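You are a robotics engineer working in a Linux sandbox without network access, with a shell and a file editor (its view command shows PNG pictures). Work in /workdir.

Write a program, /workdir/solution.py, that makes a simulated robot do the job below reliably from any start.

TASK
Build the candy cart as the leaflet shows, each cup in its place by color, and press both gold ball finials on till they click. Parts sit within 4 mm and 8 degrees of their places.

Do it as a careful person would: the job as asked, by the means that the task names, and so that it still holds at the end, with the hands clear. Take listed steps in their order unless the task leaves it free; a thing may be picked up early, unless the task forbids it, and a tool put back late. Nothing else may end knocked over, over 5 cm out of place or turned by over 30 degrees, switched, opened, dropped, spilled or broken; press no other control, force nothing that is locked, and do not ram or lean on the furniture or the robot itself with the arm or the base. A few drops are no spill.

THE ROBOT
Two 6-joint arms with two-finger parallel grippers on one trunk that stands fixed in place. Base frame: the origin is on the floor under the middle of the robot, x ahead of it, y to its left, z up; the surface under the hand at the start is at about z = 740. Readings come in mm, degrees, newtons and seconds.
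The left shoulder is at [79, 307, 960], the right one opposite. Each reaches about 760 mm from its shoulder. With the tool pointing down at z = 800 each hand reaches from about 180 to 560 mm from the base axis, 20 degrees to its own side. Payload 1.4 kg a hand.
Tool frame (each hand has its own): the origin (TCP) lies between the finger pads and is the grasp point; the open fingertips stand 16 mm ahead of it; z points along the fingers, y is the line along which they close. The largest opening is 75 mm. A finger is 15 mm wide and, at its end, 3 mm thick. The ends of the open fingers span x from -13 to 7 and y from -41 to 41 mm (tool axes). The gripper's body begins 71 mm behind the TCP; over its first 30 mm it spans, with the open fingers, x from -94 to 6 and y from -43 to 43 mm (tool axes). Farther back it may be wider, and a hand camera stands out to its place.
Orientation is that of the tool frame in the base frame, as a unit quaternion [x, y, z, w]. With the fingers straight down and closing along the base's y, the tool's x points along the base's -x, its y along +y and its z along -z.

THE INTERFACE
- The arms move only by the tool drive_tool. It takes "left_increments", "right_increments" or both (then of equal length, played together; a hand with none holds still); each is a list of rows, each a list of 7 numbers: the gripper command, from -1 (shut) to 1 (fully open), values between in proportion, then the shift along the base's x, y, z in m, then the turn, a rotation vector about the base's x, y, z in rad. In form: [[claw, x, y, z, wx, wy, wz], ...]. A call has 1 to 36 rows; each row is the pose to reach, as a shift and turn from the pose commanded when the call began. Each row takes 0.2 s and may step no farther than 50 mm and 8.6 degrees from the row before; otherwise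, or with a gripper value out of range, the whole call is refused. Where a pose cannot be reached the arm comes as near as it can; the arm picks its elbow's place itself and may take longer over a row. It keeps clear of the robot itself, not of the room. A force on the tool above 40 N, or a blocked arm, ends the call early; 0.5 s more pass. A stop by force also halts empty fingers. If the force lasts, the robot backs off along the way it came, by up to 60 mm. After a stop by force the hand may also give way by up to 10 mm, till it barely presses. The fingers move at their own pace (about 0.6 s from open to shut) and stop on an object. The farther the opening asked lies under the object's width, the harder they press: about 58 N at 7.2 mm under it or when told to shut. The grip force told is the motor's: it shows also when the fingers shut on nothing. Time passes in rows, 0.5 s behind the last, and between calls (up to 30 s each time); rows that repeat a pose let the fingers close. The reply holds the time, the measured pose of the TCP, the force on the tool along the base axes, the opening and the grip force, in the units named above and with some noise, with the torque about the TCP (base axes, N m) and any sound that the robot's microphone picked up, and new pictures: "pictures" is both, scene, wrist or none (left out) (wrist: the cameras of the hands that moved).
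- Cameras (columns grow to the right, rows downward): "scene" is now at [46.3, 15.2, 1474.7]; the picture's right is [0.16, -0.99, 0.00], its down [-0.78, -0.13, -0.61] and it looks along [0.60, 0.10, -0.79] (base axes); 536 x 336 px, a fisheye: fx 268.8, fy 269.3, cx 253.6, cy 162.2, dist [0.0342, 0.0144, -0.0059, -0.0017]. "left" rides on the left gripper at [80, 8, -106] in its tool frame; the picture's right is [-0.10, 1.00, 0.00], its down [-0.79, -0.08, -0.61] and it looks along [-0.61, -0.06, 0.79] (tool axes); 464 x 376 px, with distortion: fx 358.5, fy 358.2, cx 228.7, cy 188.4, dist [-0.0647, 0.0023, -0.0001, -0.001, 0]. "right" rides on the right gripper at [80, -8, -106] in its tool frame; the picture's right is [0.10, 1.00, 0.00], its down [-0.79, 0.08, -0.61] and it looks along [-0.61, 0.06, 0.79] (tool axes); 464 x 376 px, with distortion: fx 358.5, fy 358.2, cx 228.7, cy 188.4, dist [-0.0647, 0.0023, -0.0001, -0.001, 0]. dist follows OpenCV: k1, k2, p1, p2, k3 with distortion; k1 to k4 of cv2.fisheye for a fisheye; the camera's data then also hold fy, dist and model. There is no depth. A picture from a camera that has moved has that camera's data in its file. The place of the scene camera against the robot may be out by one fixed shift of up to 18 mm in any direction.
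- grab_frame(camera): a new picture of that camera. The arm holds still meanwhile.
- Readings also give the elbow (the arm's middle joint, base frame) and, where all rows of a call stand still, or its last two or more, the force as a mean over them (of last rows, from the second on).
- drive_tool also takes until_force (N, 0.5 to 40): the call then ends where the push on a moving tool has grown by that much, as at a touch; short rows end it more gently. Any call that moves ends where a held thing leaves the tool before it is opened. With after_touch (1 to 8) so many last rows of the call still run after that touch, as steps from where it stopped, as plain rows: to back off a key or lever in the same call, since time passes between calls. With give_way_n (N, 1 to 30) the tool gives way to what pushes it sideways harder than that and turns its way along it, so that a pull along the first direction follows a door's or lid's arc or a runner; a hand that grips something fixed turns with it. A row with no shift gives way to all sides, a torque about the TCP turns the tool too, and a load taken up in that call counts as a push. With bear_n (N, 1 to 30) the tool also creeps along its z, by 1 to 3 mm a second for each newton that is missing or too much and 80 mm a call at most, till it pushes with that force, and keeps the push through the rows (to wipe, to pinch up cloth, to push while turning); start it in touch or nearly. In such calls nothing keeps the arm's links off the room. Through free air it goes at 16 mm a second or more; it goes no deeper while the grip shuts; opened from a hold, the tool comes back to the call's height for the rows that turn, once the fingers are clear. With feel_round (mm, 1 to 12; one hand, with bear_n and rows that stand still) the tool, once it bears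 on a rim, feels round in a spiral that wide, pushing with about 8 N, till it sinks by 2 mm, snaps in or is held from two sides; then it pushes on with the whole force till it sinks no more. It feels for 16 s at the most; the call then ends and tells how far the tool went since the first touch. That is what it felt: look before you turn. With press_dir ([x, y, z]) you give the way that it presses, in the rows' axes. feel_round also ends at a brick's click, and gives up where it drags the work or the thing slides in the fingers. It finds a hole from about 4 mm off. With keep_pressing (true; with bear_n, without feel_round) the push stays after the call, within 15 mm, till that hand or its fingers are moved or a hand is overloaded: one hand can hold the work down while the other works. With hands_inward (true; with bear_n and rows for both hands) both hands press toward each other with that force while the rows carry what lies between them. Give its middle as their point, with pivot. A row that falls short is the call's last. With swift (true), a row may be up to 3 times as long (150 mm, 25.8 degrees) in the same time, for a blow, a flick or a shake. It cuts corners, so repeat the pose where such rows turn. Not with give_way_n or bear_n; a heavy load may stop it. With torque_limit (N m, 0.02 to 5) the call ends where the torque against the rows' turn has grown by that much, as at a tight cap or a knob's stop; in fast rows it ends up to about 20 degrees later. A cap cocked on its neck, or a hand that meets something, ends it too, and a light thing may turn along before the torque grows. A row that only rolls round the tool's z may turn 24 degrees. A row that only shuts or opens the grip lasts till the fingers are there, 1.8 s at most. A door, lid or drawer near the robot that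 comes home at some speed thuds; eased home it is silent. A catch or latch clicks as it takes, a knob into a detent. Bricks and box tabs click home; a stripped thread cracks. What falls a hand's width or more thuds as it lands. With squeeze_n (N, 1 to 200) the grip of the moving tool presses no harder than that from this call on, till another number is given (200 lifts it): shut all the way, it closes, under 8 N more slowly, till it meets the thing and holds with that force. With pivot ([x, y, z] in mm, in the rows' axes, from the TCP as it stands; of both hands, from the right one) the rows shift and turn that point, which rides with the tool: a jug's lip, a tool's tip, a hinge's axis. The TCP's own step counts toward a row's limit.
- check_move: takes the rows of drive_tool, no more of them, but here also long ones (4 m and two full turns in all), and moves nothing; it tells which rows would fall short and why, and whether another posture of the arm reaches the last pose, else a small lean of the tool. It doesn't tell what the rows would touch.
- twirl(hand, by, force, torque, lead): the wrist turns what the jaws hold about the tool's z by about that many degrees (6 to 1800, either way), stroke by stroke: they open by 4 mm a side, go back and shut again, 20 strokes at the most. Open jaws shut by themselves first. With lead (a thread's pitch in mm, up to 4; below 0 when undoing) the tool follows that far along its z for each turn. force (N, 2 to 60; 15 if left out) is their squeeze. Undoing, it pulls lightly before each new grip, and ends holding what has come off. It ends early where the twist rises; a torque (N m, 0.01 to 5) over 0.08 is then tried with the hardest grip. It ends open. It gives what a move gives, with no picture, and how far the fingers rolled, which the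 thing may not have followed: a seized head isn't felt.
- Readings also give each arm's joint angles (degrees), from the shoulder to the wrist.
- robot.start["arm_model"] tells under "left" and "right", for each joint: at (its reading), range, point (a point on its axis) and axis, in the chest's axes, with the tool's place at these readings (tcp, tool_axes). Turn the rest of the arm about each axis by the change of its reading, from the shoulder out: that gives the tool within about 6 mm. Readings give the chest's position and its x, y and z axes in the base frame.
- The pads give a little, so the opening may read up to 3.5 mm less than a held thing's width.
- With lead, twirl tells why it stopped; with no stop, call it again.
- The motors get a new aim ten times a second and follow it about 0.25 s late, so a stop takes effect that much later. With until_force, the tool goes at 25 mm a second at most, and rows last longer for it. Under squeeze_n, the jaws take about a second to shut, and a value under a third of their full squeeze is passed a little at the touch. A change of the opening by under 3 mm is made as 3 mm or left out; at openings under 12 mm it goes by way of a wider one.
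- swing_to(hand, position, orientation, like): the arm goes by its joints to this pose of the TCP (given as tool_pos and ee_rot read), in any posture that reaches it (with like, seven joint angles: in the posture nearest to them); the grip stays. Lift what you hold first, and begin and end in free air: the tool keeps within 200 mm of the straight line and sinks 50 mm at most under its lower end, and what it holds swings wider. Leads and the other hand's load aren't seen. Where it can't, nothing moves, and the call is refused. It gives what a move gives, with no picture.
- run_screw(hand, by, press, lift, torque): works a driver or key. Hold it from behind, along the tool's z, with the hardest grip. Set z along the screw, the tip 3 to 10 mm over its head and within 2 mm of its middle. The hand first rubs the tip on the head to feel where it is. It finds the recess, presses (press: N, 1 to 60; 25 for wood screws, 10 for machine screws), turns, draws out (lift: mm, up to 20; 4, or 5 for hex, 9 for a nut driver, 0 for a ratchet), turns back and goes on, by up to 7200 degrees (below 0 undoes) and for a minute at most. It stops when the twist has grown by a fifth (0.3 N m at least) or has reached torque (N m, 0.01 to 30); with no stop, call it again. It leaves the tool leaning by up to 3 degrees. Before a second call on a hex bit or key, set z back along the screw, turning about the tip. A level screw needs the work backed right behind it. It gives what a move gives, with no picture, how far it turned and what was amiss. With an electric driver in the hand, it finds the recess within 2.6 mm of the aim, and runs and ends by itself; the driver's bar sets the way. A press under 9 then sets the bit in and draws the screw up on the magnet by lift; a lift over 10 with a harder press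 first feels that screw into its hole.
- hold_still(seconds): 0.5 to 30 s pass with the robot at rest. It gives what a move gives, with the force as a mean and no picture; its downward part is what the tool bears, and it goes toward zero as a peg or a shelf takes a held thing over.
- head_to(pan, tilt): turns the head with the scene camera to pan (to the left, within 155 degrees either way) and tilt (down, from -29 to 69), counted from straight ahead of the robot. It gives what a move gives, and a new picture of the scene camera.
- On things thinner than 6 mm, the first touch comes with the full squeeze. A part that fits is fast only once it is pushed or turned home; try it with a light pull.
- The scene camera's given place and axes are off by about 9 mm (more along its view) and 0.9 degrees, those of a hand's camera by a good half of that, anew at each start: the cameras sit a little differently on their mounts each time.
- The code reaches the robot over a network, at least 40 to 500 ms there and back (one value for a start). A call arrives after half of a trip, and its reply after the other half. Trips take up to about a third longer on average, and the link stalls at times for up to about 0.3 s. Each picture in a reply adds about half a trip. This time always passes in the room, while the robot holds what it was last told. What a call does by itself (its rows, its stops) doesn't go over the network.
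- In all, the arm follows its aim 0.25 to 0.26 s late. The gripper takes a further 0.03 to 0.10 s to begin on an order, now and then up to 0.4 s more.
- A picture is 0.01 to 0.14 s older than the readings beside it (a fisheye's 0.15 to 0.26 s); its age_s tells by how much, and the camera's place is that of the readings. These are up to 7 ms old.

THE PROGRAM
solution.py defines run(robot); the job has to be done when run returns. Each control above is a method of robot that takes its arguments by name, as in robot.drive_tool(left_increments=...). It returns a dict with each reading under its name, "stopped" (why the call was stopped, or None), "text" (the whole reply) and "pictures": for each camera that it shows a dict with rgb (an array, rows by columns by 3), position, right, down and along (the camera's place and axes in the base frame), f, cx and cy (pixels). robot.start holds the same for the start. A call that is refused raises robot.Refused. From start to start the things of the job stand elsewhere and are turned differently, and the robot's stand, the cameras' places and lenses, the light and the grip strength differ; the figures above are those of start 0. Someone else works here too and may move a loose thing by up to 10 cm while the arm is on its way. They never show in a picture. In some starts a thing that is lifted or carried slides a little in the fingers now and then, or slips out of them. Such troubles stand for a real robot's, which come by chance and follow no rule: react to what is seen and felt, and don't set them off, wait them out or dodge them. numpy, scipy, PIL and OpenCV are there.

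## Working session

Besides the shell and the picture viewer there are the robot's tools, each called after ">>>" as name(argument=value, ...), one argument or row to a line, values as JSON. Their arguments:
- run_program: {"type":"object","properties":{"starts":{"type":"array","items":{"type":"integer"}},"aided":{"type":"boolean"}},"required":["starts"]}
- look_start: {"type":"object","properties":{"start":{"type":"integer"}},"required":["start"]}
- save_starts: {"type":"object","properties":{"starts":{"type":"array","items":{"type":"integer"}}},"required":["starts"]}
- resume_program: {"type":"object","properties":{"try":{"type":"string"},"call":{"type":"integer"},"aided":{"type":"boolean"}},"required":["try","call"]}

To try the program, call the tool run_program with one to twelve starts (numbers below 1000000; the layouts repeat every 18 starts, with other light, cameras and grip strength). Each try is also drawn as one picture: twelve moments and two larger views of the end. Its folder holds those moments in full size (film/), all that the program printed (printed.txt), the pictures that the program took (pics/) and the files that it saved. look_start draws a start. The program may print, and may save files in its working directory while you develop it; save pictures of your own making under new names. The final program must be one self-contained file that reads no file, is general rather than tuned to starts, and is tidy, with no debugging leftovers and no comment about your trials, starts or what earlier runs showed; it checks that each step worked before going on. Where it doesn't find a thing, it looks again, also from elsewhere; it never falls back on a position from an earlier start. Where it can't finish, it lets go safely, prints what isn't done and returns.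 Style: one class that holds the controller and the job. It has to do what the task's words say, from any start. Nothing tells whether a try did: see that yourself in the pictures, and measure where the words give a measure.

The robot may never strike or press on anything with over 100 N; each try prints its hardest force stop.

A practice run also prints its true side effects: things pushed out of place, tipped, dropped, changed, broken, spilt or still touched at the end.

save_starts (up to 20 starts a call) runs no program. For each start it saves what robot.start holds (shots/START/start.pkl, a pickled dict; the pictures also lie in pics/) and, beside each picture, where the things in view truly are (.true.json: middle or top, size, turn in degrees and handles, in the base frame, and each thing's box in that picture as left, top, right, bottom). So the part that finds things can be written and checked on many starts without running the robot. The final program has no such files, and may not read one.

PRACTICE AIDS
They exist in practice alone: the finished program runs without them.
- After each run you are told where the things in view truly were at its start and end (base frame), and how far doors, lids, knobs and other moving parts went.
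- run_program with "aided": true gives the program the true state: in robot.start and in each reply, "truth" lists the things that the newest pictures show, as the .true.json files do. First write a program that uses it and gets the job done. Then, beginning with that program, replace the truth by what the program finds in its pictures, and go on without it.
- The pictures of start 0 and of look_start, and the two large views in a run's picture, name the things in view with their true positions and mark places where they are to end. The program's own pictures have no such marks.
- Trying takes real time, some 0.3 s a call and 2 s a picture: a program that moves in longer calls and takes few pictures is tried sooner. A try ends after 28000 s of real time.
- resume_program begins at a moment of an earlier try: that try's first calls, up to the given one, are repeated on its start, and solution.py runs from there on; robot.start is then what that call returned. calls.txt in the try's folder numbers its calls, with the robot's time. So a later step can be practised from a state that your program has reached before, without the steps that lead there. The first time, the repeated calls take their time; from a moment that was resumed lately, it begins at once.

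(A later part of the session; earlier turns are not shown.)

```bash
cd /workdir/tmp; cat ../src/p3_vision.py
```

```text
# ---------------------------------------------------------------- fitting shapes to pictures
# A body is (mesh, frame), with the frame given in the camera's axes.

MAT = (84, 104, 87)


def make_view(picture):
    """A picture without its lens distortion, with the gradients that the edge fits need."""
    height, width = picture["rgb"].shape[:2]
    lens = np.array([[picture["f"], 0, picture["cx"]], [0, picture.get("fy", picture["f"]), picture["cy"]], [0, 0, 1.0]])
    dist = np.array(picture.get("dist", np.zeros(5)), float)
    fisheye = picture.get("model") == "fisheye"
    f = picture["f"] * (1.15 if fisheye else 1)
    size = (int(width * 1.6), int(height * 1.45)) if fisheye else (width + 16, height + 12)
    centre = np.array([picture["cx"] / width * size[0], picture["cy"] / height * size[1]])
    pinhole = np.array([[f, 0, centre[0]], [0, f, centre[1]], [0, 0, 1.0]])
    u, v = (cv2.fisheye if fisheye else cv2).initUndistortRectifyMap(lens, dist, np.eye(3), pinhole, size, cv2.CV_32FC1)
    image = cv2.remap(picture["rgb"].astype(np.float32), u, v, cv2.INTER_CUBIC, borderMode=cv2.BORDER_REPLICATE)
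    image = cv2.GaussianBlur(np.maximum(image, 0), (0, 0), 0.7)
    level = cv2.GaussianBlur(image.mean(2), (0, 0), 2.0)[..., None] + 20
    slopes = [cv2.Scharr(image, cv2.CV_32F, a, 1 - a) / 32 for a in (1, 0)]
    axes = Rotation.from_matrix(np.array([picture[k] for k in ("right", "down", "along")]).T).as_matrix()
    return SimpleNamespace(image=image, level=level, slopes=slopes, f=f, centre=centre, size=np.array(size),
                           valid=(u > 1) & (u < width - 2) & (v > 1) & (v < height - 2),
                           frame=pose(picture["position"], axes))


def project(view, points):
    return points[..., :2] / np.maximum(points[..., 2:], 1.0) * view.f + view.centre


def rays(view, pixels):
    flat = (np.asarray(pixels, float) - view.centre) / view.f
    return np.concatenate([flat, np.ones(flat.shape[:-1] + (1,))], -1)


def pick(image, pixels):
    """Values of an image between its pixels."""
    flat = pixels.reshape(len(pixels), -1, 2).astype(np.float32)
    values = cv2.remap(image, flat, None, cv2.INTER_LINEAR, borderMode=cv2.BORDER_REPLICATE)
    return values.reshape(pixels.shape[:-1] + (-1,))


def render(view, bodies, onto=None):
    """Draws bodies: for each pixel its nearness (1 / depth) and the face seen there (0 is the bare table)."""
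    if onto is None:
        onto = SimpleNamespace(near=np.zeros(view.valid.shape, np.float32), face=np.zeros(view.valid.shape, np.int32),
                               colours=np.array([MAT], float), patches=np.zeros(1, int))
    near, seen, colours, patches, firsts = onto.near.copy(), onto.face.copy(), [onto.colours], [onto.patches], []
    across, down = [((np.arange(n) - c) / view.f).astype(np.float32) for n, c in zip(view.size, view.centre)]
    for mesh, frame in bodies:
        first = sum(map(len, patches))
        firsts.append(first)
        points, normals = carry(frame, mesh.points), mesh.normals @ frame[:3, :3].T
        offsets = (normals * carry(frame, mesh.anchors)).sum(1)
        colours.append(mesh.colours * (0.48 + 0.52 * np.maximum(normals @ view.frame[2, :3], -0.2))[:, None])
        patches.append(mesh.patches + first)
        pixels = np.c_[project(view, points), points[:, 2]]
        low, high = [op.reduceat(pixels[mesh.corners], mesh.starts) for op in (np.minimum, np.maximum)]
        boxes = np.c_[np.maximum(low[:, :2], 0), np.minimum(high[:, :2] + 2, view.size)].astype(int)
        fine = np.round(np.clip(pixels[:, :2], -3e4, 3e4) * 16).astype(np.int32)
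        for k in np.flatnonzero((offsets < 0) & (low[:, 2] > 8) & (boxes[:, :2] < boxes[:, 2:]).all(1)):
            x0, y0, x1, y1 = boxes[k]
            mask = np.zeros((y1 - y0, x1 - x0), np.uint8)
            cv2.fillPoly(mask, [fine[loop] - (16 * x0, 16 * y0) for loop in mesh.loops[k]], 1, shift=4)
            a, b, c = (normals[k] / offsets[k]).tolist()
            nearness = np.minimum((a * across[x0:x1] + c) + b * down[y0:y1, None], 1 / low[k, 2])
            front = (nearness > near[y0:y1, x0:x1]) & mask.view(bool)
            near[y0:y1, x0:x1][front] = nearness[front]
            seen[y0:y1, x0:x1][front] = first + k
    return SimpleNamespace(near=near, face=seen, colours=np.vstack(colours), patches=np.concatenate(patches), firsts=firsts)


def tinted(colours):
    """Colours with their tint enlarged, since light and shade change it least."""
    grey = colours.mean(-1, keepdims=True)
    return grey + 2.5 * (colours - grey)


def visible_edges(view, bodies, drawn, spacing):
    """Points along the edges that the drawing shows, with their normals and the step in colour expected there."""
    found = []
    for (mesh, frame), first in zip(bodies, drawn.firsts):
        points = carry(frame, mesh.points)
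        front = ((mesh.normals @ frame[:3, :3].T) * carry(frame, mesh.anchors)).sum(1) < 0
        one, two = front[mesh.sides.T]
        edges = np.flatnonzero(np.where(mesh.smooth, one != two, one | two) & (points[mesh.ends, 2] > 8).all(1))
        a, b = points[mesh.ends[edges].T]
        runs = project(view, b) - project(view, a)
        lengths = np.minimum(norm(runs, axis=1), 900) + 1e-6
        marks = np.arange(spacing / 2, lengths.sum(), spacing)
        k = np.searchsorted(np.cumsum(lengths), marks)
        part = 1 - (np.cumsum(lengths)[k] - marks) / lengths[k]
        spots = a[k] + part[:, None] * (b - a)[k]
        normals = unit(runs[k, ::-1] * [1, -1])
        beside = np.round(project(view, spots) + np.array([-1.7, 1.7])[:, None, None] * normals).astype(int)
        u, v = np.clip(beside, 0, view.size - 1).transpose(2, 0, 1)
        faces = drawn.face[v, u]
        patches, own = drawn.patches[faces], mesh.patches[mesh.sides[edges[k]].T] + first
        mine = (patches == own[0]) | (patches == own[1])
        keep = (view.valid[v, u] & (drawn.near[v, u] * (spots[:, 2] - np.where(mine, 12, 3)) < 1)).all(0)
        keep &= (patches[0] != patches[1]) & mine.any(0)
        colours = drawn.colours[faces]
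        step = tinted(colours[1] - colours[0]) / (colours.mean((0, 2))[:, None] + 20)
        found.append([value[keep] for value in (spots, normals, step, edges[k], part)])
    spots, normals, step, edges, part = map(np.concatenate, zip(*found))
    return SimpleNamespace(spots=spots, normals=normals, step=step, edges=edges, part=part)


def edge_strength(view, edges, pixels):
    """How well the picture shows each edge at its row of pixels (0 to 1), and the size of the gradient there."""
    gx, gy = pick(view.slopes[0], pixels), pick(view.slopes[1], pixels)
    nx, ny = edges.normals.T[:, :, None, None]
    across, along = tinted(gx * nx + gy * ny), tinted(gy * nx - gx * ny)
    size = np.sqrt((across ** 2).sum(2)) + 1e-6
    contrast = size / pick(view.level, pixels)[..., 0]
    agreement = (across * unit(edges.step)[:, None]).sum(2) / size
    doubt = 0.1 + 0.6 * np.exp(-(edges.step ** 2).sum(1) / 0.25)[:, None]
    straight = size ** 2 / (size ** 2 + 2 * (along ** 2).sum(2))
    return contrast ** 2 / (contrast ** 2 + 0.006) * straight * (doubt + (1 - doubt) * np.clip(agreement + 0.3, 0, 1)), size


def edge_peaks(view, edges, reach):
    """The three likeliest places of each edge along its normal: offsets in pixels, and strengths."""
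    offsets = np.arange(-reach - 1, reach + 2.0)
    pixels = project(view, edges.spots)[:, None] + offsets[:, None] * edges.normals[:, None]
    strength, size = edge_strength(view, edges, pixels)
    before, here, after = size[:, :-2], size[:, 1:-1], size[:, 2:]
    strength = strength[:, 1:-1] * ((here >= before) & (here > after))
    places = offsets[1:-1] + np.clip((after - before) / (2 * np.maximum(2 * here - before - after, 1e-6)), -0.5, 0.5)
    best = np.argsort(-strength, axis=1)[:, :3]
    return np.take_along_axis(places, best, 1), np.take_along_axis(strength, best, 1)


def edge_jacobian(view, frame, local, normals):
    """How far each edge point moves along its normal for a step of the frame."""
    points = carry(frame, local)
    slope = np.c_[normals, -(normals * points[:, :2]).sum(1) / points[:, 2]] * (view.f / points[:, 2:])
    slope = slope @ frame[:3, :3]
    return np.c_[slope, np.cross(local, slope)]


def match_weights(misses, strengths, width):
    """Shares each edge among its peaks: the mean miss and how much it counts."""
    likely = strengths * np.exp(-0.5 * (misses / width) ** 2)
    total = likely.sum(1) + 1e-9
    return (likely * misses).sum(1) / total, total / (total + 0.25)


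def settle(view, edges, drawn_at, frame, guess, stiffness, reach):
    """Moves a frame till the edges, which were drawn at another frame, lie on the picture's."""
    local = carry(inv(drawn_at), edges.spots)
    edges = SimpleNamespace(spots=carry(frame, local), normals=edges.normals, step=edges.step)
    origin = project(view, edges.spots)
    places, strengths = edge_peaks(view, edges, reach)
    for width in np.geomspace(max(reach / 2, 1.2), 0.8, 4 + reach):
        now = ((project(view, carry(frame, local)) - origin) * edges.normals).sum(1)
        misses, weights = match_weights(places - now[:, None], strengths, width)
        jacobian = edge_jacobian(view, frame, local, edges.normals)
        weighted = jacobian.T * weights / (1.5 * width) ** 2
        information = weighted @ jacobian + stiffness
        frame = moved(frame, np.linalg.solve(information, weighted @ misses + stiffness @ step_between(frame, guess)))
    off = step_between(frame, guess)
    hits = (strengths * np.exp(-0.5 * (places - now[:, None]) ** 2)).max(1)
    return SimpleNamespace(frame=frame, cov=inv(information), score=hits.mean(), count=len(hits), strain=off @ stiffness @ off)


def best_shifts(view, edges, reach, count):
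    """The shifts in the picture at which the edges match best."""
    stride = 2 if reach > 8 else 1
    steps = np.arange(-(reach // stride), reach // stride + 1) * stride
    shifts = np.stack(np.meshgrid(steps, steps), -1).reshape(-1, 2)
    some = np.linspace(0, len(edges.spots) - 1, min(len(edges.spots), 130)).astype(int)
    few = SimpleNamespace(normals=edges.normals[some], step=edges.step[some])
    scores = edge_strength(view, few, project(view, edges.spots[some])[:, None] + shifts)[0].mean(0)
    table = cv2.GaussianBlur(scores.reshape(len(steps), -1), (0, 0), 0.7)
    peaks = np.flatnonzero(table == cv2.dilate(table, np.ones((5, 5))))
    return shifts[peaks[np.argsort(-table.ravel()[peaks])[:count]]]


def merit(result):
    return result.score - 0.004 * result.strain


def fit(view, parts, guess, cov, behind=None, search=0, start=None):
    """Fits rigid parts, each a (mesh, place), whose common frame is near `guess` with covariance `cov`.

    `behind` is a drawing of everything else; `search` is how many pixels the guess may be off.
    The result holds the frame, its covariance and a score: the share of the edges that were found.
    """
    stiffness = inv(cov)
    result = SimpleNamespace(frame=guess if start is None else start)
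    for k, reach in enumerate((12, 6, 4, 3)[0 if search > 15 else 1 if search else 2:]):
        frame = result.frame
        bodies = [(mesh, frame @ place) for mesh, place in parts]
        edges = visible_edges(view, bodies, render(view, bodies, behind), 3.0)
        if len(edges.spots) < 8:
            return SimpleNamespace(frame=guess, cov=cov, score=0.0, count=0, strain=0.0)
        starts = [frame]
        if search and not k:
            depth = np.median(edges.spots[:, 2])
            starts = [shift(*(s * depth / view.f)) @ frame for s in best_shifts(view, edges, int(search), 4)]
        result = max((settle(view, edges, frame, begin, guess, stiffness, reach) for begin in starts), key=merit)
    return result


# ---------------------------------------------------------------- searching the table by colour

WORKPLACE = np.array([(165, -580), (860, 580)])


def around(frame):
    """The part of the workplace in which to look for a thing that was last at this frame."""
    return np.clip(frame[:2, 3], WORKPLACE[0] + 170, WORKPLACE[1] - 170) + [[-170], [170]]


def balanced(view):
    """The logarithm of a picture that is balanced on the green mat."""
    logs = np.log(view.image + 10)
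    excess = np.where(view.valid, logs[..., 1] - np.maximum(logs[..., 0], logs[..., 2]), -1)
    green = excess >= min(0.06, np.percentile(excess, 97))
    return logs - np.float32(np.median(logs[green], 0) - np.log(np.add(MAT, 10)))


def likeness(tones, colour):
    """How much each pixel looks like a colour, or like its pixel in a drawing (0 to 1)."""
    wanted, third = np.log(np.float32(colour) + 10), np.full(3, 1 / 3, np.float32)
    miss, vivid = tones - wanted, wanted - np.log(np.float32(MAT) + 10)
    light, leeway = miss @ third, 0.012 + 0.25 * (vivid ** 2 @ third - (vivid @ third) ** 2)
    return np.exp((light ** 2 - miss ** 2 @ third) / leeway - light ** 2 / 0.4)


def make_sight(view, camera, drawn):
    """What a search needs of a picture: how well the known things explain each pixel, and up to what height they hide it."""
    tones, (width, height) = balanced(view), view.size
    light = tones.mean(2)
    usual = likeness(tones, MAT) * np.exp(100 * (cv2.blur(light, (5, 5)) ** 2 - cv2.blur(light ** 2, (5, 5))))
    known = cv2.dilate(drawn.near, np.ones((5, 5))) > 0
    for offset in ((0, 0), (2, 2), (2, -2), (-2, 2), (-2, -2)):
        usual[known] = np.maximum(usual[known], likeness(tones[known], drawn.colours[np.roll(drawn.face, offset, (0, 1))[known]]))
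    lines = rays(view, np.stack(np.meshgrid(range(width), range(height)), -1)) @ camera[:3, :3].T
    heights = np.where(drawn.near > 0, camera[2, 3] + lines[..., 2] / np.maximum(drawn.near, 1e-6), 0)
    return SimpleNamespace(tones=tones, usual=usual, heights=np.where(view.valid, cv2.dilate(heights, np.ones((5, 5))), np.inf),
                           ground=camera[:3, 3] + lines * (TABLE - camera[2, 3]) / np.minimum(lines[..., 2:], -1e-3),
                           lens=np.c_[np.diag([view.f, view.f, 0])[:, :2], [*view.centre, 1]] @ inv(camera)[:3],
                           eye=camera[:3, 3], f=view.f, drawn=drawn)


def table_outline(sight):
    """The part of the table that a picture shows, as rows (x, y, 1) that give a point's distance inside each edge."""
    grid = np.array([[5, 0, 100], [0, 5, -700], [0, 0, TABLE], [0, 0, 1.0]])
    green = np.float32((sight.tones[..., 1] - sight.tones[..., ::2].max(2) > 0.08) & (sight.heights < TABLE))
    green = cv2.warpPerspective(green, sight.lens @ grid, (160, 280), flags=cv2.WARP_INVERSE_MAP) > 0.5
    _, labels, sizes, _ = cv2.connectedComponentsWithStats(cv2.morphologyEx(np.uint8(green), cv2.MORPH_OPEN, np.ones((5, 5))))
    return -ConvexHull(np.argwhere((labels > 0) & (sizes[labels, 4] > 400))[:, ::-1] * 5 + grid[:2, 2]).equations


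def inland(table, points):
    """For each row of points, how far they keep inside the table's edges."""
    return (points[..., :2] @ table[:, :2].T + table[:, 2]).min((-2, -1))


def plan_view(bodies, cell):
    """A drawing of bodies from far above, with the point that each pixel shows."""
    view = SimpleNamespace(f=2e4 / cell, centre=np.array([110, 110]), size=np.array([221, 221]),
                           valid=np.ones((221, 221), bool), frame=shift(z=2e4) @ turn(X, 180))
    drawn = render(view, [(mesh, inv(view.frame) @ frame) for mesh, frame in bodies])
    v, u = np.mgrid[-110:111, -110:111]
    drawn.points = np.dstack([cell * u, -cell * v, 2e4 - 1 / np.maximum(drawn.near, 1e-9)])
    return drawn


def probes(bodies, radius):
    """Points that tell bodies from above, as (x, y, z, colour, inside): some on them, and some around them."""
    cell = max(radius / 50, 0.7)
    drawn = plan_view(bodies, cell)
    away, (rows, columns) = distance_transform_edt(drawn.face == 0, return_indices=True)
    found = []
    for inside, mask, count in ((True, away == 0, 60), (False, np.abs(away * cell - 6 - radius / 20) < cell, 30)):
        v, u = np.nonzero(mask)
        for k in np.random.default_rng(0).permutation(len(v))[:count]:
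            nearest = rows[v[k], u[k]], columns[v[k], u[k]]
            colour = tuple(np.round(drawn.colours[drawn.face[nearest]] / 12) * 12)
            found.append((*drawn.points[v[k], u[k], :2], 6 * round(drawn.points[nearest][2] / 6), colour, inside))
    return found


def sweep(sights, bodies, radius, period, area):
    """The likeliest places of bodies within an area, as (score, frame)."""
    cell = np.clip(radius / 14, 2.5, 8)
    border = int(2.2 * radius / cell) + 4
    inner = (np.ptp(area, axis=0) / cell).astype(int)
    corner, points = area[0] - border * cell, probes(bodies, radius)
    maps = {point[2:]: np.zeros((*(inner[::-1] + 2 * border), 2), np.float32) for point in points}
    for sight in sights:
        evidence = {colour: likeness(sight.tones, colour) - sight.usual for colour in {point[3] for point in points}}
        for (z, colour, inside), total in maps.items():
            plane = sight.lens @ [[cell, 0, corner[0]], [0, cell, corner[1]], [0, 0, z], [0, 0, 1]]
            clear = np.float32(sight.heights < z)
            total += cv2.warpPerspective(np.dstack([evidence[colour] * clear * (1 if inside else -1), clear]), plane,
                                         total.shape[1::-1], flags=cv2.WARP_INVERSE_MAP | cv2.INTER_LINEAR)
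    maps = {key: total[..., 0] / np.maximum(total[..., 1], min(len(sights), 1.6)) for key, total in maps.items()}
    yaws, scores = np.arange(0, period, np.clip(500 / radius, 4, 20)), []
    for yaw in yaws:
        parts = np.zeros((2, *inner[::-1]), np.float32)
        for point in points:
            u, v = np.round(turn(Z, yaw)[:2, :2] @ point[:2] / cell).astype(int) + border
            parts[int(point[4])] += maps[point[2:]][v:v + inner[1], u:u + inner[0]]
        scores.append(parts[1] / 90 + np.minimum(parts[0] / 90, parts[1] / 120))
    scores, places, crowded = np.array(scores), [], np.zeros(inner[::-1])
    for _ in range(10):
        k, v, u = np.unravel_index((scores - crowded).argmax(), scores.shape)
        crowded += 0.06 * (norm(np.indices(crowded.shape).T - [v, u], axis=2).T < 80 / cell)
        places.append((scores[k, v, u], shift(*area[0] + cell * np.array([u, v])) @ turn(Z, yaws[k])))
        near = int(max(radius / 4, 14) / cell)
        scores[np.abs(wrap(yaws - yaws[k], period)) < 50, max(v - near, 0):v + near + 1, max(u - near, 0):u + near + 1] = -1
    return places


def skin(shape, random):
    """Points all over a thing, given from its middle and in random order, and the faces on which they lie."""
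    points, faces = [], []
    for side in (turn(axis, angle) for axis, angle in ((X, 0), (X, 90), (X, 180), (X, 270), (Y, 90), (Y, 270))):
        drawn = plan_view([(shape.mesh, side @ pose(-shape.middle))], shape.radius / 100)
        points.append(carry(inv(side), drawn.points[drawn.face > 0]))
        faces.append(drawn.face[drawn.face > 0] - 1)
    some = random.permutation(sum(map(len, faces)))[:400]
    return np.vstack(points)[some], np.concatenate(faces)[some]


def jolted(frames, mm, radians, random):
    """The frames, each shifted and turned at random by about so much."""
    steps = np.tile(np.eye(4), (len(frames), 1, 1))
    sizes = np.exp(random.normal(0, 0.7, (len(frames), 1)))
    steps[:, :3, 3] = random.normal(0, mm, (len(frames), 3)) * sizes
    steps[:, :3, :3] = Rotation.from_rotvec(random.normal(0, radians, (len(frames), 3)) * sizes).as_matrix()
    return frames @ steps


def tumble(sights, shape, area, table, random):
    """The likeliest places of a thing that may lie any way up and on anything, as (score, frame).
    Many frames are tried; the best of them then creep to where the thing covers most of its colours."""
    points, faces = skin(shape, random)
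    colours, tints = np.unique(shape.colours[faces], axis=0, return_inverse=True)
    evidence = []
    for sight in sights:
        usual = np.maximum(sight.usual, 0.8 * likeness(sight.tones, 0.5 * sight.drawn.colours[sight.drawn.face]))
        layers = np.dstack([likeness(sight.tones, shade * colour) - usual for colour in colours for shade in (0.45, 0.85)])
        evidence.append(np.where(inland(table, sight.ground[..., None, None, :]) > 8, layers, np.minimum(layers, 0)))

    def scores(frames, maps, count):
        spots, normals = carry_all(frames, points[:count]), shape.mesh.normals[faces[:count]] @ frames[:, :3, :3].transpose(0, 2, 1)
        layers = 2 * tints.ravel()[:count] + (normals[..., 2] > 0.35)
        total = -np.maximum(TABLE - 2 - spots[..., 2].min(1), 0) / 30
        for sight, image in zip(sights, maps):
            pixels = spots @ sight.lens[:, :3].T + sight.lens[:, 3]
            u, v = np.clip(pixels[..., :2] / np.maximum(pixels[..., 2:], 1), 0, np.array(image.shape[1::-1]) - 1).astype(int).transpose(2, 0, 1)
            facing = np.maximum(normals @ unit(sight.eye - frames[:, :3, 3])[..., None], 0)[..., 0]
            total += 4 * (facing * image[v, u, layers] * (spots[..., 2] > sight.heights[v, u] - 4)).mean(1) / len(sights)
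        return total

    frames = np.tile(np.eye(4), (int(np.ptp(area, axis=0).prod() / 5), 1, 1))
    frames[:, :3, :3] = Rotation.from_quat(random.normal(size=(len(frames), 4))).as_matrix()
    frames[:, :3, 3] = np.c_[random.uniform(*area, (len(frames), 2)), TABLE + 5 + random.exponential(35, len(frames))]
    for size, kept, count in ((0.2, 400, 40), (0.1, 200, 80), (0.04, 80, 160), (0.015, 30, 400)):
        blurs = [size * max(shape.radius, 30) * sight.f / norm(sight.eye - [*area.mean(0), TABLE]) for sight in sights]
        maps = [cv2.GaussianBlur(np.maximum(image, -0.0015 / size ** 2), (0, 0), max(blur / 2, 0.5))
                for image, blur in zip(evidence, blurs)]
        frames, crowds = frames[np.argsort(-scores(frames, maps, count))], collections.defaultdict(itertools.count)
        ranks = np.array([next(crowds[tuple(cell)]) for cell in frames[:, :2, 3] // 50])
        frames = frames[np.argsort(ranks > kept / 4, kind="stable")[:kept]]
        for _ in range(16):
            tries = np.concatenate([frames, jolted(np.tile(frames, (11, 1, 1)), size * max(shape.radius, 20) / 2, size * 1.5, random)])
            best = scores(tries, maps, count).reshape(12, -1).argmax(0)
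            frames = tries.reshape(12, -1, 4, 4)[best, np.arange(kept)]
    flips = np.array([SAME] + [turn(axis, angle) for axis in (X, Y, Z) for angle in (90, 180, 270)])
    frames, places = (frames[:, None] @ flips).reshape(-1, 4, 4), []
    for score, frame in sorted(zip(scores(frames, maps, count), frames @ pose(-shape.middle)), key=lambda place: -place[0]):
        if len(places) < 12 and all(norm((frame @ shape.turns - other) * [20, 20, 20, 1], axis=(1, 2)).min() > 14 for _, other in places):
            places.append((score, frame))
    return places
```

```bash
cd /workdir/tmp; cat ../src/p4_kit.py ../src/p5_arm.py
```

```text
# ---------------------------------------------------------------- the kit

TABLE = 740.0
WOOD, BURNT, DOWEL, GOLD = (205, 177, 126), (64, 53, 42), (210, 150, 95), (200, 163, 65)
WHITE, PINK, MDF, TAB, DARK = (225, 218, 200), (205, 125, 140), (148, 130, 102), (100, 80, 62), (60, 60, 58)
ROSE, SNOW = (222, 140, 168), (222, 217, 210)
SAME = np.eye(4)
FACING_Y = turn(X, 90)
ACROSS = turn(Z, 90)
FACING_X = ACROSS @ FACING_Y
DOWN = turn(Y, 180)
HALF_TURNS = np.array([SAME, turn(Z, 180)])
YAWS = np.array([turn(Z, angle) for angle in range(0, 360, 15)])
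SPINS = np.array([turn(Y, angle) @ flip for angle in range(0, 360, 15) for flip in HALF_TURNS])


def block(length, width, low, high, x=0.0, y=0.0, corner=0.0, frame=SAME):
    """A box with rounded upright edges that stands for part of a thing when clearances are checked."""
    return frame @ shift(x, y, (low + high) / 2), [length / 2 - corner, width / 2 - corner, (high - low) / 2, corner, 0]


def drum(radius, low, high, x=0.0, y=0.0, frame=SAME):
    return block(2 * radius, 2 * radius, low, high, x, y, radius, frame)


def pinches(point, width, tilts=range(-30, 56, 10), frame=SAME, cost=0.0, pad=8.0, sink=0.0):
    """Grips that close along y with the pads on a point; a tilt above zero lowers the camera's side."""
    return [SimpleNamespace(frame=frame @ pose(point) @ turn(Y, -tilt) @ DOWN @ shift(z=-pad), width=width,
                            cost=cost + abs(tilt - 10) / 100, sink=sink) for tilt in tilts]


def all_round(points, width, step=30):
    """Makeshift grips on these points from all sides."""
    return [grip for point in points for grip in pinches(point, width, range(-180, 180, step), cost=6)]


def nips(x, y, depth, width, angle=0):
    """Fingertip grips on the edges of a plate that lies flat. They sink till the tips touch, `depth` under its middle."""
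    return [grip for yaw in (angle, angle + 180)
            for grip in pinches((0, 0, 0), width, (-15, 0, 15, 30), FACING_Y @ shift(x, y, -depth) @ turn(Z, yaw), 10, 18, 2.5)]


def kind(faces, blocks, grips=(), turns=HALF_TURNS, rests=(SAME,), spares=(),
         squeeze=200, rough=0.1, flat=1, tips=180, needs=0.3, swivels=30, settles=1.5):
    """A kind of thing: `turns` leave it unchanged, `rests` are the ways in which it may lie on the table, its shape is
    known to within `rough`, and it `needs` that share of its edges in a picture to count as seen. By so many degrees it may
    be tipped (`tips`), it `swivels` between the pads, and it `settles` when it is let go.
    It has a twin, `awkward`, that may also be held by the spare grips."""
    mesh = solid(faces)
    a, b = mesh.points[mesh.ends.T]
    along = np.vstack([a + part * (b - a) for part in np.linspace(0, 1, 9)])
    cell = max(4.0, np.ptp(along, axis=0).max() / 14)
    hull = along[np.unique(np.round(along / [cell, cell, cell / 2]), axis=0, return_index=True)[1]]
    middle = (along.min(0) + along.max(0)) / 2
    for grip in [*grips, *spares]:
        x, y, z = carry(inv(grip.frame), along).T
        grip.depth = 15 - z[(x < 8) & (x > -25) & (np.abs(y) < grip.width / 2 + 8)].min(initial=13)
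    shape = SimpleNamespace(mesh=mesh, colours=mesh.colours.copy(), blocks=blocks, hull=hull, middle=middle,
                            radius=norm(along - middle, axis=1).max(), grips=grips, turns=turns, squeeze=squeeze, rough=rough,
                            flat=flat, tips=tips, needs=needs, swivels=swivels, settles=settles,
                            shows=1 - np.abs(unit(turn_vector(turns[2]))) if len(turns) > 2 else 1,
                            rests=[shift(z=TABLE - carry(rest, along)[:, 2].min()) @ rest for rest in rests])
    shape.awkward = copy.copy(shape)
    shape.awkward.grips, shape.awkward.swivels = [*grips, *spares], 30
    return shape


def wobble(shape, mm, degrees):
    """The doubt of a thing that may have shifted, and turned about its middle."""
    return adjoint(pose(shape.middle)) @ spread(mm, degrees) @ adjoint(pose(shape.middle)).T


def plate(outline, thickness, colour, rim=None, holes=(), frame=FACING_Y):
    return placed(frame, prism(outline, -thickness / 2, thickness / 2, colour, rim, holes))


def tab(width, depth, thickness, x=0.0):
    return plate(mirrored([(width / 2 - 1.3, -depth), (width / 2, 1.3 - depth), (width / 2, -0.05)]) + [x, 0], thickness, TAB)


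def make_deck():
    recesses = [ring(18.6, x) for x in (-54, 0, 54)]
    slots = [oblong(20.2, 6, x, y) for x in (-48, 48) for y in (-39, 39)] + [oblong(6, 28.3, x) for x in (-95, 95)]
    faces = prism(oblong(214.3, 96.3, corner=4.8), -11.8, 0, WOOD, BURNT, recesses + slots)
    faces += [([at_height(recess, -5.7)], WOOD) for recess in recesses]
    faces += prism(oblong(13.6, 96, 30), -29.4, -11.9, WOOD)
    axle = shift(30, 0, -19.3) @ FACING_Y
    faces += placed(axle, lathe([(0, -82.2), (4.9, -82.2), (5.9, -81.2), (5.9, -48), (5.9, 48), (5.9, 81.2), (4.9, 82.2), (0, 82.2)], DOWEL))
    blocks = [block(214, 96, -12, -9), drum(6, -82, 82, frame=axle), block(14, 96, -30, -12, 30)]
    leg = [(-44, -66), (-32, -66), (-24, -32), (24, -32), (32, -66), (44, -66), (40, -11.8), (-40, -11.8)]
    hook = [(-153, 0), (-130, -8), (-107.2, -12), (-107.2, 0), (-128, 4.1), (-130, 22.2), (-133, 22.2), (-135.5, 17.2),
            (-135.5, 7.1), (-146.5, 7.1), (-146.5, 17.2), (-149, 22.2), (-152.2, 22.2)]
    for side in (-1, 1):
        faces += plate(leg, 6, WOOD, BURNT, frame=shift(87 * side) @ FACING_X)
        faces += plate(hook, 6, WOOD, BURNT, frame=shift(y=33 * side) @ FACING_Y)
        faces.append(([at_height(ring(2.45, 30, 73 * side, 16), -13.3)], (40, 25, 15)))
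        blocks += [block(6, 88, -66, -12, 87 * side), block(25, 6, -8, 22, -140.5, 33 * side), block(22, 6, -12, 3, -118, 33 * side),
                   block(214, 29, -9, 0, 0, 33.5 * side), block(34, 38, -9, 0, 90 * side)]
    grips = [grip for x in (-27, 27) for yaw in (-90, 90) for grip in pinches((0, 0, 3.2), 17, range(0, 51, 10), shift(x) @ turn(Z, yaw))]
    return kind(faces, blocks, grips, SAME[None], tips=12, needs=0.38)


def make_wheel():
    windows = [np.vstack([ring(36.9, count=6, start=a + 3.5, end=a + 41.5), ring(13.1, count=2, start=a + 35, end=a + 10)])
               for a in range(0, 360, 45)]
    hub = lathe([(6.2, -7.6), (6.6, -8), (11, -8), (11, 8), (6.6, 8), (6.2, 7.6), (6.2, -7.6)], WHITE)
    faces = plate(ring(45, count=64), 5.9, PINK, BURNT, windows + [ring(9)]) + placed(FACING_Y, hub)
    spares = nips(0, 0, -3, 22) + pinches((0, 0, 37), 6, (-45, -12, 12, 45), cost=1)
    wheel = kind(faces, [drum(45, -3, 3, frame=FACING_Y), drum(11, -8, 8, frame=FACING_Y)],
                 pinches((0, 0, 37), 6, (-25, 0, 25)), SPINS, [FACING_Y], spares, settles=(1.5, 13, 1.5))
    wheel.awkward.turns = SPINS[np.arange(len(SPINS)) % 6 < 2]
    return wheel


def make_pin():
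    faces = lathe([(0, 0), (2.25, 0), (2.25, 10.8), (2.8, 10.85), (6.3, 14.1), (6.3, 25.2), (5.5, 27.5), (4.1, 29), (0, 29)], GOLD, 20)
    grips = pinches((1, 0, 20.5), 12.7) + pinches((1, 0, 24), 12.7, (-15, -10, -5, 0, 5), cost=0.5)
    grips += pinches((0, 0, 19.5), 12.7, (-90, -55, -48, 55, 65, 90, 105), cost=1, pad=12)
    spares = all_round([(0, 0, 20)], 12.7, 20) + nips(0, 14.5, 6.3, 29)
    return kind(faces, [drum(2.3, 0, 12), drum(6.4, 13, 29)], grips, YAWS, [SAME, FACING_Y, DOWN], spares, swivels=1.2)


def make_handle():
    knob = lathe([(4.8, 37.5), (5.8, 37.5), (9, 40.5), (9, 48.5), (6, 51.5), (0, 51.5)], GOLD, 20)
    faces = placed(FACING_Y, knob + placed(DOWN, knob) + lathe([(4.75, -37.5), (4.75, 37.5)], DOWEL, 20))
    blocks = [drum(r, low, high, frame=FACING_Y) for r, low, high in ((4.8, -38, 38), (9, 38, 51.5), (9, -51.5, -38))]
    spares = [grip for x in (-20, 20) for grip in pinches((x, 0, 1), 9.6, frame=ACROSS, cost=4)]
    return kind(faces, blocks, pinches((0, 0, 1), 9.6, frame=ACROSS), SPINS, spares=spares)


def make_cup(colour, candy):
    faces = lathe([(0, 0), (16.6, 0), (21.7, 34), (20, 29)], colour, 32) + lathe([(19.98, 29), (0, 29)], candy, 32)
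    cup = kind(faces, [drum(19, 0, 17), drum(22, 17, 35)], pinches((0, 0, 27), 44), YAWS, squeeze=9, rough=0.5, flat=0, tips=15,
               spares=all_round([(0, 0, 8)], 37.5, 20) + all_round([(0, 0, 25)], 43, 20), settles=(6, 6, 1.5))
    cup.mesh.patches[-1] = cup.mesh.patches[-2]  # the candy has no sharp edge against the wall
    cup.mesh.colours[1:33] *= 2  # the wall stands out from what lies in the shade of the hand
    return cup


def make_rail():
    scallops = [ring(7, 14 * k, 17.3, 9, 0, 180)[:9 if k == -5 else 8] for k in range(5, -6, -1)]
    holes = [ring(2.2, 14 * k, 15.1, 12) for k in range(-5, 6)]
    faces = plate(np.vstack([[(-77, 0), (77, 0)], *scallops]), 5.9, WHITE, BURNT, holes)
    faces += tab(20, 10.8, 5.6, -48) + tab(20, 10.8, 5.6, 48)
    grips = [grip for x in (-21, -7, 7, 21) for grip in pinches((x, 0, 13), 6, cost=abs(x) / 50)]
    spares = [grip for x in (-70, -21, 21, 70) for grip in nips(x, 12.1, 3, 24.3) + all_round([(0.9 * x, 0, 11)], 6)]
    return kind(faces, [block(154, 6, 0, 24), block(116, 6, -11, 0)], grips, rests=[FACING_Y], spares=spares)


def make_upright():
    widths = (22, 22, 21.6, 19.4, 16.4, 13.9, 13, 14, 16.5, 19.5, 21.6, 22, 22)
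    star = np.where(np.arange(10)[:, None] % 2, 3.9, 8) * ring(1, count=10, start=90, end=414) + [0, 92]
    faces = plate(mirrored(np.c_[widths, np.linspace(0, 112.1, 13)]), 6, WHITE, BURNT, [star]) + tab(28, 10.6, 5.7)
    faces += lathe([(2.85, 112.15), (2.85, 127.7), (2.1, 128.5), (0, 128.5)], DOWEL, 16)
    blocks = [block(44, 6, -11, 35), block(32, 6, 35, 77), block(44, 6, 77, 112), drum(3, 112, 129)]
    grips = pinches((0, 0, 74), 6) + pinches((0, 0, 100), 6, cost=0.2) + pinches((0, 0, 104), 44, frame=ACROSS, cost=0.2)
    spares = nips(0, 8, 3, 44, 90) + nips(0, 56, 3, 27, 90) + nips(0, 104, 3, 44, 90) + all_round([(0, 0, z) for z in (14, 56, 100)], 6)
    return kind(faces, blocks, grips, rests=[FACING_Y], spares=spares)


def make_canopy():
    faces = prism(oblong(234, 100), 0, 5.7, SNOW, BURNT, [ring(3.4, x, 0, 16) for x in (-95, 95)])[2:]
    for k in range(-6, 7):
        colour, holes = SNOW if k % 2 else ROSE, [ring(3.4, 19 * k, 0, 16)[::-1]] * (abs(k) == 5)
        faces += [([at_height(outline[::way], z) for outline in [oblong(18, 100, 18 * k)] + holes], colour) for way, z in ((1, 5.7), (-1, 0))]
        flap = np.vstack([ring(8.98, 18 * k, -8.3, 7, 180, 360), [(18 * k + 8.98, -0.03), (18 * k - 8.98, -0.03)]])
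        for y in (-49, 49):
            faces += plate(flap, 2, colour, frame=shift(y=y) @ FACING_Y)
    faces += prism(oblong(64, 22, corner=3), 5.75, 21.8, SNOW, None, [oblong(22.5, 4.6)])
    faces.append(([at_height(oblong(22.55, 4.65), 20.8)], (90, 90, 85)))
    blocks = [block(234, 100, 0, 6), block(64, 22, 6, 22), block(234, 2, -17, 0, 0, -49), block(234, 2, -17, 0, 0, 49)]
    grips = [grip for x in (-16, -8, 0, 8) for grip in pinches((x, 0, 16.5), 22, range(-20, 51, 10), cost=abs(x) / 10)]
    grips += pinches((0, 0, 16), 64, range(-20, 51, 10), ACROSS, 0.5)
    spares = [grip for x in (-18, 18) for y in (-49, 49) for grip in pinches((x, y, -9), 2, range(140, 221, 20), cost=10)]
    return kind(faces, blocks, grips, spares=spares, needs=0.45)


def make_ball():
    faces = lathe([(3.2, 8), (3.2, 0), (7.25, 0), (9.2, 2), (10.5, 4.5), (11.2, 7.5), (11.45, 11), (11.05, 14.5), (9.85, 17.5),
                   (7.7, 20), (4.3, 22), (0, 22)], GOLD)
    return kind(faces, [drum(11.5, 5, 16), drum(9, 0, 22)], pinches((0, 0, 11), 23, [*range(-30, 51, 10), 45]), YAWS,
                spares=all_round([(0, 0, 11)], 23, 15), flat=0)


def make_board():
    outline = mirrored([(15.8, 0), (16.5, 1.7), (21.2, 2.3), (25.2, 5.5), (27.4, 9.1), (27.9, 12.5), (26.9, 17.2), (25.4, 23),
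                        (26.6, 26.9), (30, 29.8), (26.7, 32.5), (25.5, 36.5), (26.6, 41.5), (27.9, 46.9), (27.2, 51.6),
                        (24.5, 55), (20.9, 57.3), (16.5, 57.7), (11.8, 56.4), (7.7, 55.3), (3.8, 55.8), (0, 59.7)])
    return kind(plate(outline, 4, DARK, TAB) + tab(22, 9.5, 3.8), [block(58, 4, 0, 59), block(22, 4, -10, 0)],
                pinches((0, 0, 30), 4, range(-40, 61, 10)), rests=[FACING_Y],
                spares=nips(0, 12.5, 2, 55.8, 90) + nips(0, 47, 2, 55.8, 90) + all_round([(-14, 0, 14), (14, 0, 14), (0, 0, 44)], 4))


def make_cradle():
    faces = prism(oblong(28, 66), 0, 1, MDF)
    for y in (-29, 29):
        faces += plate(mirrored([(11, 1.05), (11, 20), (5.8, 20), (5.8, 16.3)]), 7.4, MDF, frame=shift(y=y) @ FACING_Y)
    return kind(faces, [block(28, 68, 0, 2), block(22, 8, 0, 20, 0, -29), block(22, 8, 0, 20, 0, 29)], rough=1.5)


def make_stand():
    holes = [ring(2.7, -60.5, 0, 12), ring(2.7, -105, 0, 12), oblong(22.5, 4.6)]
    return kind(prism(oblong(172, 44.5, -42.6, 0, 3), -18, 0, MDF, BURNT, holes), [block(172, 45, -18, 0, -42.6)], turns=SAME[None], rough=0.5)


def make_rack():
    return kind(prism(oblong(249, 210, 104.5, 0, 3), -18, 0, MDF, BURNT), [block(249, 210, -18, 0, 104.5)], turns=SAME[None], rough=0.5)


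def make_leaflet():
    sheet = turn(Y, 30) @ shift(z=153.5) @ FACING_X
    return kind(plate(oblong(429, 307), 1, (280, 275, 260), frame=sheet), [block(435, 312, -3, 60, frame=sheet), block(100, 435, 0, 190, 150)],
                turns=SAME[None], rough=6)


def make_beam():
    """The beam on which the arms are mounted, with the mast of the head."""
    faces = [face for y in range(-385, 386, 110) for face in prism(oblong(110, 109.9, 108, y), 795, 861, DARK)]
    return kind(faces, [block(300, 880, 790, 862, 14), drum(32, 862, 1500, -40)])


KINDS = {"deck": make_deck(), "wheel": make_wheel(), "pin": make_pin(), "handle": make_handle(),
         "teal": make_cup((50, 125, 117), (180, 182, 174)), "orange": make_cup((190, 113, 44), (165, 140, 55)),
         "purple": make_cup((105, 72, 135), (165, 115, 133)), "rail": make_rail(), "upright": make_upright(),
         "canopy": make_canopy(), "ball": make_ball(), "board": make_board(), "cradle": make_cradle(),
         "stand": make_stand(), "rack": make_rack(), "leaflet": make_leaflet(), "beam": make_beam()}


def seat(frame, depth, way=Z, base="deck", span=20, play=0.4, length=X):
    """Where a part belongs on its base. It goes in against `way`, for `depth` mm; it has to be lined up
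    to within `play`, as far as `span` from its middle along its `length`."""
    return SimpleNamespace(frame=frame, depth=depth, way=way, base=base, out=way * (depth + 10), span=span, play=play, length=length)


LEAFLET = {"wheel": [seat(shift(30, 57 * side, -19.3), 33, side * Y, play=0.7) for side in (-1, 1)],
           "pin": [seat(shift(30, 73 * side, -25.4), 11.3) for side in (-1, 1)],
           "handle": [seat(shift(-141, 0, 11.9), 15, span=35, play=0.7, length=Y)],
           **{cup: [seat(shift(x, 0, -5.7), 6, play=0.7)] for cup, x in (("teal", -54), ("orange", 0), ("purple", 54))},
           "rail": [seat(shift(y=39 * side), 11, span=55) for side in (-1, 1)],
           "upright": [seat(shift(95 * side) @ ACROSS, 11) for side in (-1, 1)],
           "canopy": [seat(shift(z=112.1), 16.4, span=95, play=0.6)],
           "ball": [seat(shift(95 * side, 0, 5.7), 11, base="canopy") for side in (-1, 1)],
           "board": [seat(shift(z=21.8), 10, base="canopy")]}
PIN_HOLES = [seat(shift(x, 0, -11), 11, base="stand") for x in (-60.5, -105)]
NAMES = {part: [part] if len(seats) == 1 else [part + " 1", part + " 2"] for part, seats in LEAFLET.items()}
SWAY = {"rail": spread(0.15, (0.8, 0.1, 0.15)), "upright": spread(0.15, (0.8, 0.1, 0.3)), "canopy": spread((1.3, 0.4, 0.2), (0.3, 0.1, 0.2))}
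ROOM = {"pin": (0, 0, 8), "ball": (0, 0, 14), "teal": (0, 0, 24), "orange": (0, 0, 24), "purple": (0, 0, 24), "handle": (9, 50, 2)}
PACKED = {**{f"wheel {k + 1}": ("rack", shift(0, y, 33) @ ACROSS) for k, y in enumerate((-52, 52))},
          **{f"rail {k + 1}": ("rack", shift(x) @ ACROSS) for k, x in enumerate((60, 120))},
          **{f"upright {k + 1}": ("rack", shift(185, y) @ ACROSS) for k, y in enumerate((-45, 45))},
          "board": ("stand", SAME), "handle": ("cradle", shift(z=21))}


def finger_sections(opening):
    """Cross-sections of one finger in the tool's axes, from its root to its tip."""
    sizes = ((-59.5, -66, 8.2, 4, 24.4), (-47.6, -58.9, 5.8, 3, 22.6), (-21.4, -38.2, 6.2, 1.5, 11.3),
             (-8.7, -26.3, 5.2, 0.6, 7.4), (14.1, -6.8, 6.3, 0.1, 2.8), (15.3, -5.1, 1.3, 0.15, 1.2))
    return np.array([[(back, inner, z), (front, inner, z), (front, outer, z), (back, 0.6 * outer + 0.4 * inner, z)]
                     for z, back, front, inner, outer in sizes]) + [0, opening / 2, 0]


def make_finger(side):
    sections, faces = (finger_sections(0) * [1, side, 1])[:, ::side], []
    for a, b in zip(sections, sections[1:]):
        for k in range(4):
            faces += [([np.array([a[k - 1], a[k], b[k]])], DARK), ([np.array([a[k - 1], b[k], b[k - 1]])], DARK)]
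    mesh = solid(faces + [([sections[0][::-1]], DARK), ([sections[-1]], DARK)])
    mesh.smooth[:], mesh.patches[:] = True, 0
    return mesh


FINGERS = {side: make_finger(side) for side in (-1, 1)}
GRIPPER = SimpleNamespace(middle=np.array([0, 0, -15.0]), hull=at_height(oblong(20, 75), 0), radius=50, rough=0.5, needs=0.7)
SLIDER = (8, 0, -53)
# ---------------------------------------------------------------- the arms

HANDS = ("left", "right")
OTHER = {"left": "right", "right": "left"}
JOINTS = [0, 1, 3, 4, 5, 6]
FAR, HOVER = 60.0, 10.0
STIFFNESS = np.array([80, 80, 80, 12, 12, 12]) * 1000.0


def read_tool(reply, hand):
    return pose(reply[hand + "_tool_pos"], Rotation.from_quat(reply[hand + "_ee_rot"]).as_matrix())


def chain(mounts, postures):
    """The frames of the six links and of the tool, for each row of joint angles."""
    frames, frame = [], SAME
    for mount, angles in zip(mounts, np.radians(np.atleast_2d(postures)).T):
        spin = np.tile(SAME, (len(angles), 1, 1))
        spin[:, 0, 0] = spin[:, 1, 1] = np.cos(angles)
        spin[:, 1, 0], spin[:, 0, 1] = np.sin(angles), -np.sin(angles)
        frame = frame @ mount @ spin
        frames.append(frame)
    return np.stack(frames + [frame @ mounts[6]], 1)


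def bends(arm, tools):
    """The six angles by which an arm of the drawn size is bent when its tool is at these frames."""
    wrist = tools[:, :3, :3] @ arm.wrist + tools[:, :3, 3] - arm.foot
    swing = np.arctan2(wrist[:, 1], wrist[:, 0])
    outward = np.c_[np.cos(swing), np.sin(swing), np.zeros(len(swing))]
    across, along = tools[:, :3, 0], tools[:, :3, 2]
    pitch = np.arctan2((along * outward).sum(1), -along[:, 2])
    side = np.arcsin(np.clip(outward[:, 0] * along[:, 1] - outward[:, 1] * along[:, 0], -1, 1))
    inward = -np.cos(pitch)[:, None] * outward - np.sin(pitch)[:, None] * Z
    roll = np.arctan2((across * np.cross(along, inward)).sum(1), (across * inward).sum(1))
    offset, upper, fore, link = arm.lengths
    out, up = norm(wrist[:, :2], axis=1) - offset - link * np.sin(pitch), wrist[:, 2] + link * np.cos(pitch)
    span = np.hypot(out, up)
    elbow = np.arccos(np.clip((upper ** 2 + fore ** 2 - span ** 2) / (2 * upper * fore), -1, 1))
    shoulder = np.arctan2(up, out) + np.arccos(np.clip((upper ** 2 + span ** 2 - fore ** 2) / (2 * upper * span), -1, 1))
    return np.degrees(np.c_[swing, shoulder, elbow, pitch - shoulder - elbow, side, roll])


def solve(arm, mounts, tools):
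    """Joint angles for these tool frames, and the room that they keep from the joints' ends and from the full stretch
    (in degrees; below 0: out of reach)."""
    aims = tools = np.reshape(tools, (-1, 4, 4))
    middle = arm.limits.mean(1)
    for _ in range(4):
        postures = wrap(arm.start + arm.signs * (bends(arm, aims) - arm.bent) - middle) + middle
        miss = inv(chain(mounts, postures)[:, 6]) @ tools
        aims = aims @ miss
    room = np.minimum(postures - arm.limits[:, 0], arm.limits[:, 1] - postures).min(1)
    room = np.minimum(room, (180 - bends(arm, aims)[:, 2]) ** 2 / 100)
    return postures, np.where(norm(miss[:, :3, 3], axis=1) < 1, room, -99)


def make_arm(start, hand):
    """An arm's chain of mounts, and balls that enclose it as (link, place on the link, radius)."""
    model, chest = start["arm_model"][hand], pose(start["chest position"], np.transpose(start["chest axes"]))
    posture, points = np.array(model["at"])[JOINTS], carry(chest, model["point"])[JOINTS]
    axes = unit(np.array(model["axis"])[JOINTS] @ chest[:3, :3].T)
    tool = chest @ pose(model["tcp"], Rotation.from_matrix(np.transpose(model["tool_axes"])).as_matrix())
    links = [pose(point) @ aligning(Z, axis) for point, axis in zip(points, axes)]
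    mounts = [inv(a) @ b @ turn(Z, -angle) for a, b, angle in zip([SAME] + links, links + [tool], [*posture, 0])]
    _, shoulder, elbow, knuckle, motor, housing = points
    wrist, foot = housing + axes[5] * (axes[5] @ (motor - housing)), np.r_[points[0, :2], shoulder[2]]
    arm = SimpleNamespace(mounts=mounts, start=posture, limits=np.array(model["range"])[JOINTS], foot=foot,
                          wrist=carry(inv(tool), wrist), lengths=norm(np.diff([foot, shoulder, elbow, knuckle, wrist], axis=0), axis=1))
    arm.bent = bends(arm, tool[None])[0]
    arm.signs = np.sign(np.diag(wrap(bends(arm, chain(mounts, posture + np.eye(6))[:, 6]) - arm.bent)))
    rise = np.cross(unit(knuckle - elbow), axes[2])
    balls = [(1, shoulder + part * (elbow - shoulder), 46) for part in np.linspace(0, 1, 6)]
    balls += [(2, elbow + part * (knuckle - elbow) + 60 * (1 - part) * rise, 46) for part in np.linspace(0, 1, 7)]
    balls += [(3, wrist + 1.3 * (motor - wrist), 42), (3, (knuckle + motor) / 2, 42), (3, wrist, 40)]
    arm.balls = [(link, carry(inv(links[link]), point), radius) for link, point, radius in balls]
    return arm


@functools.cache
def gripper_balls(opening):
    """Balls that enclose the gripper and its camera, with points over the fingers: their places and their radii."""
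    balls = [(x, y, -80, 22) for x in (-76, -44, -12) for y in (-32, 0, 32)]
    balls += [(x, side * (opening / 2 + 10), -68, 17) for x in (-78, -55, -32, -9) for side in (-1, 1)]
    balls += [(-44, 0, -135, 36), (-44, 0, -108, 36), (5, 0, -128, 14), (30, 0, -124, 14), (55, 0, -120, 15), (86, 0, -114, 27)]
    sections = finger_sections(opening)[::-1]
    for z in (15.3, 14, 10, 5, 0, -6, -12, -19, -27, -36, -46, -58):
        corners = np.array([[np.interp(-z, -sections[:, 0, 2], values) for values in corner.T] for corner in sections.transpose(1, 0, 2)])
        count = int(np.ceil((corners[1, 0] - corners[0, 0]) / 9)) + 1
        points = np.vstack([np.linspace(corners[2], corners[3], count), np.linspace(corners[0], corners[1], count)[::2]])
        balls += [(x, side * y, z, 0) for x, y, z in points for side in (-1, 1)]
    return np.array(balls)[:, :3], np.array(balls)[:, 3]


def grip_stations(shape, frame, out):
    """Tool frames by grip and turn for a thing at a frame: on it, drawn back from it, and with it moved by `out`."""
    tools = frame @ shape.turns[None] @ np.array([grip.frame for grip in shape.grips])[:, None]
    backs = np.array([[shift(z=-part * (grip.depth + HOVER)) for part in (0, 0.35, 1)] for grip in shape.grips])
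    lifts = np.array([pose(part * out) for part in (0.5, 1)])
    return np.concatenate([tools[:, :, None] @ backs[:, None], lifts @ tools[:, :, None]], 2)


def penalty(margin):
    """The cost of keeping only so many mm or degrees from a limit."""
    return np.where(margin > 1, 4 / np.maximum(margin, 1), np.inf)


def softness(mounts, postures):
    """The cost of pressing down in these postures, by how far the arm gives for each newton."""
    frames = chain(mounts, postures)
    levers = np.cross(frames[:, :6, :3, 2], frames[:, 6:, :3, 3] - frames[:, :6, :3, 3])[..., 2]
    return 2 * np.maximum((levers ** 2 / STIFFNESS).sum(1) - 4.5, 0)


def crowding(shape, frame, stations, blocks, play, wanted=True):
    """The cost of how near the gripper, opened by `play`, comes to blocks at the stations of each grip and turn."""
    costs, own = np.full(stations.shape[:2], np.inf), [(frame @ place, size) for place, size in shape.blocks]
    for width in {grip.width for grip in shape.grips}:
        chosen = np.isinf(costs) & wanted & np.array([grip.width == width for grip in shape.grips])[:, None]
        places, radii = gripper_balls(round(min(width + play, 75)))
        points = carry_all(stations[chosen].reshape(-1, 4, 4), places)
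        touching = clearance(points, radii, own).reshape(-1, 5)[:, :3].min(1) < 1
        costs[chosen] = penalty(clearance(points, radii, blocks).reshape(-1, 5).min(1) * ~touching)
    return costs


def clearance(points, radii, blocks):
    """For each row of balls, the least distance to any block (FAR at the most)."""
    flat, sizes = points.reshape(-1, 3), np.broadcast_to(radii, points.shape[:2]).ravel()
    least, low, high = np.full(len(flat), FAR), flat.T - sizes - FAR / 2, flat.T + sizes + FAR / 2
    lowest, highest = low.min(1, initial=1e9), high.max(1, initial=-1e9)
    for frame, (a, b, c, corner, puff) in blocks:
        extent = np.abs(frame[:3, :3]) @ [a + corner, b + corner, c] + puff
        first, last = frame[:3, 3] - extent, frame[:3, 3] + extent
        if (first < highest).all() and (last > lowest).all():
            near = np.flatnonzero((low[2] < last[2]) & (high[1] > first[1]) & (low[1] < last[1]))
            near = near[(high[0, near] > first[0]) & (low[0, near] < last[0])]
            x, y, z = (np.abs((flat[near] - frame[:3, 3]) @ frame[:3, :3]) - [a, b, c]).T
            side = np.hypot(np.maximum(x, 0), np.maximum(y, 0)) + np.minimum(np.maximum(x, y), 0) - corner
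            distance = np.hypot(np.maximum(side, 0), np.maximum(z, 0)) + np.minimum(np.maximum(side, z), 0)
            least[near] = np.minimum(least[near], distance - puff - sizes[near])
    return least.reshape(points.shape[:2]).min(1)
```

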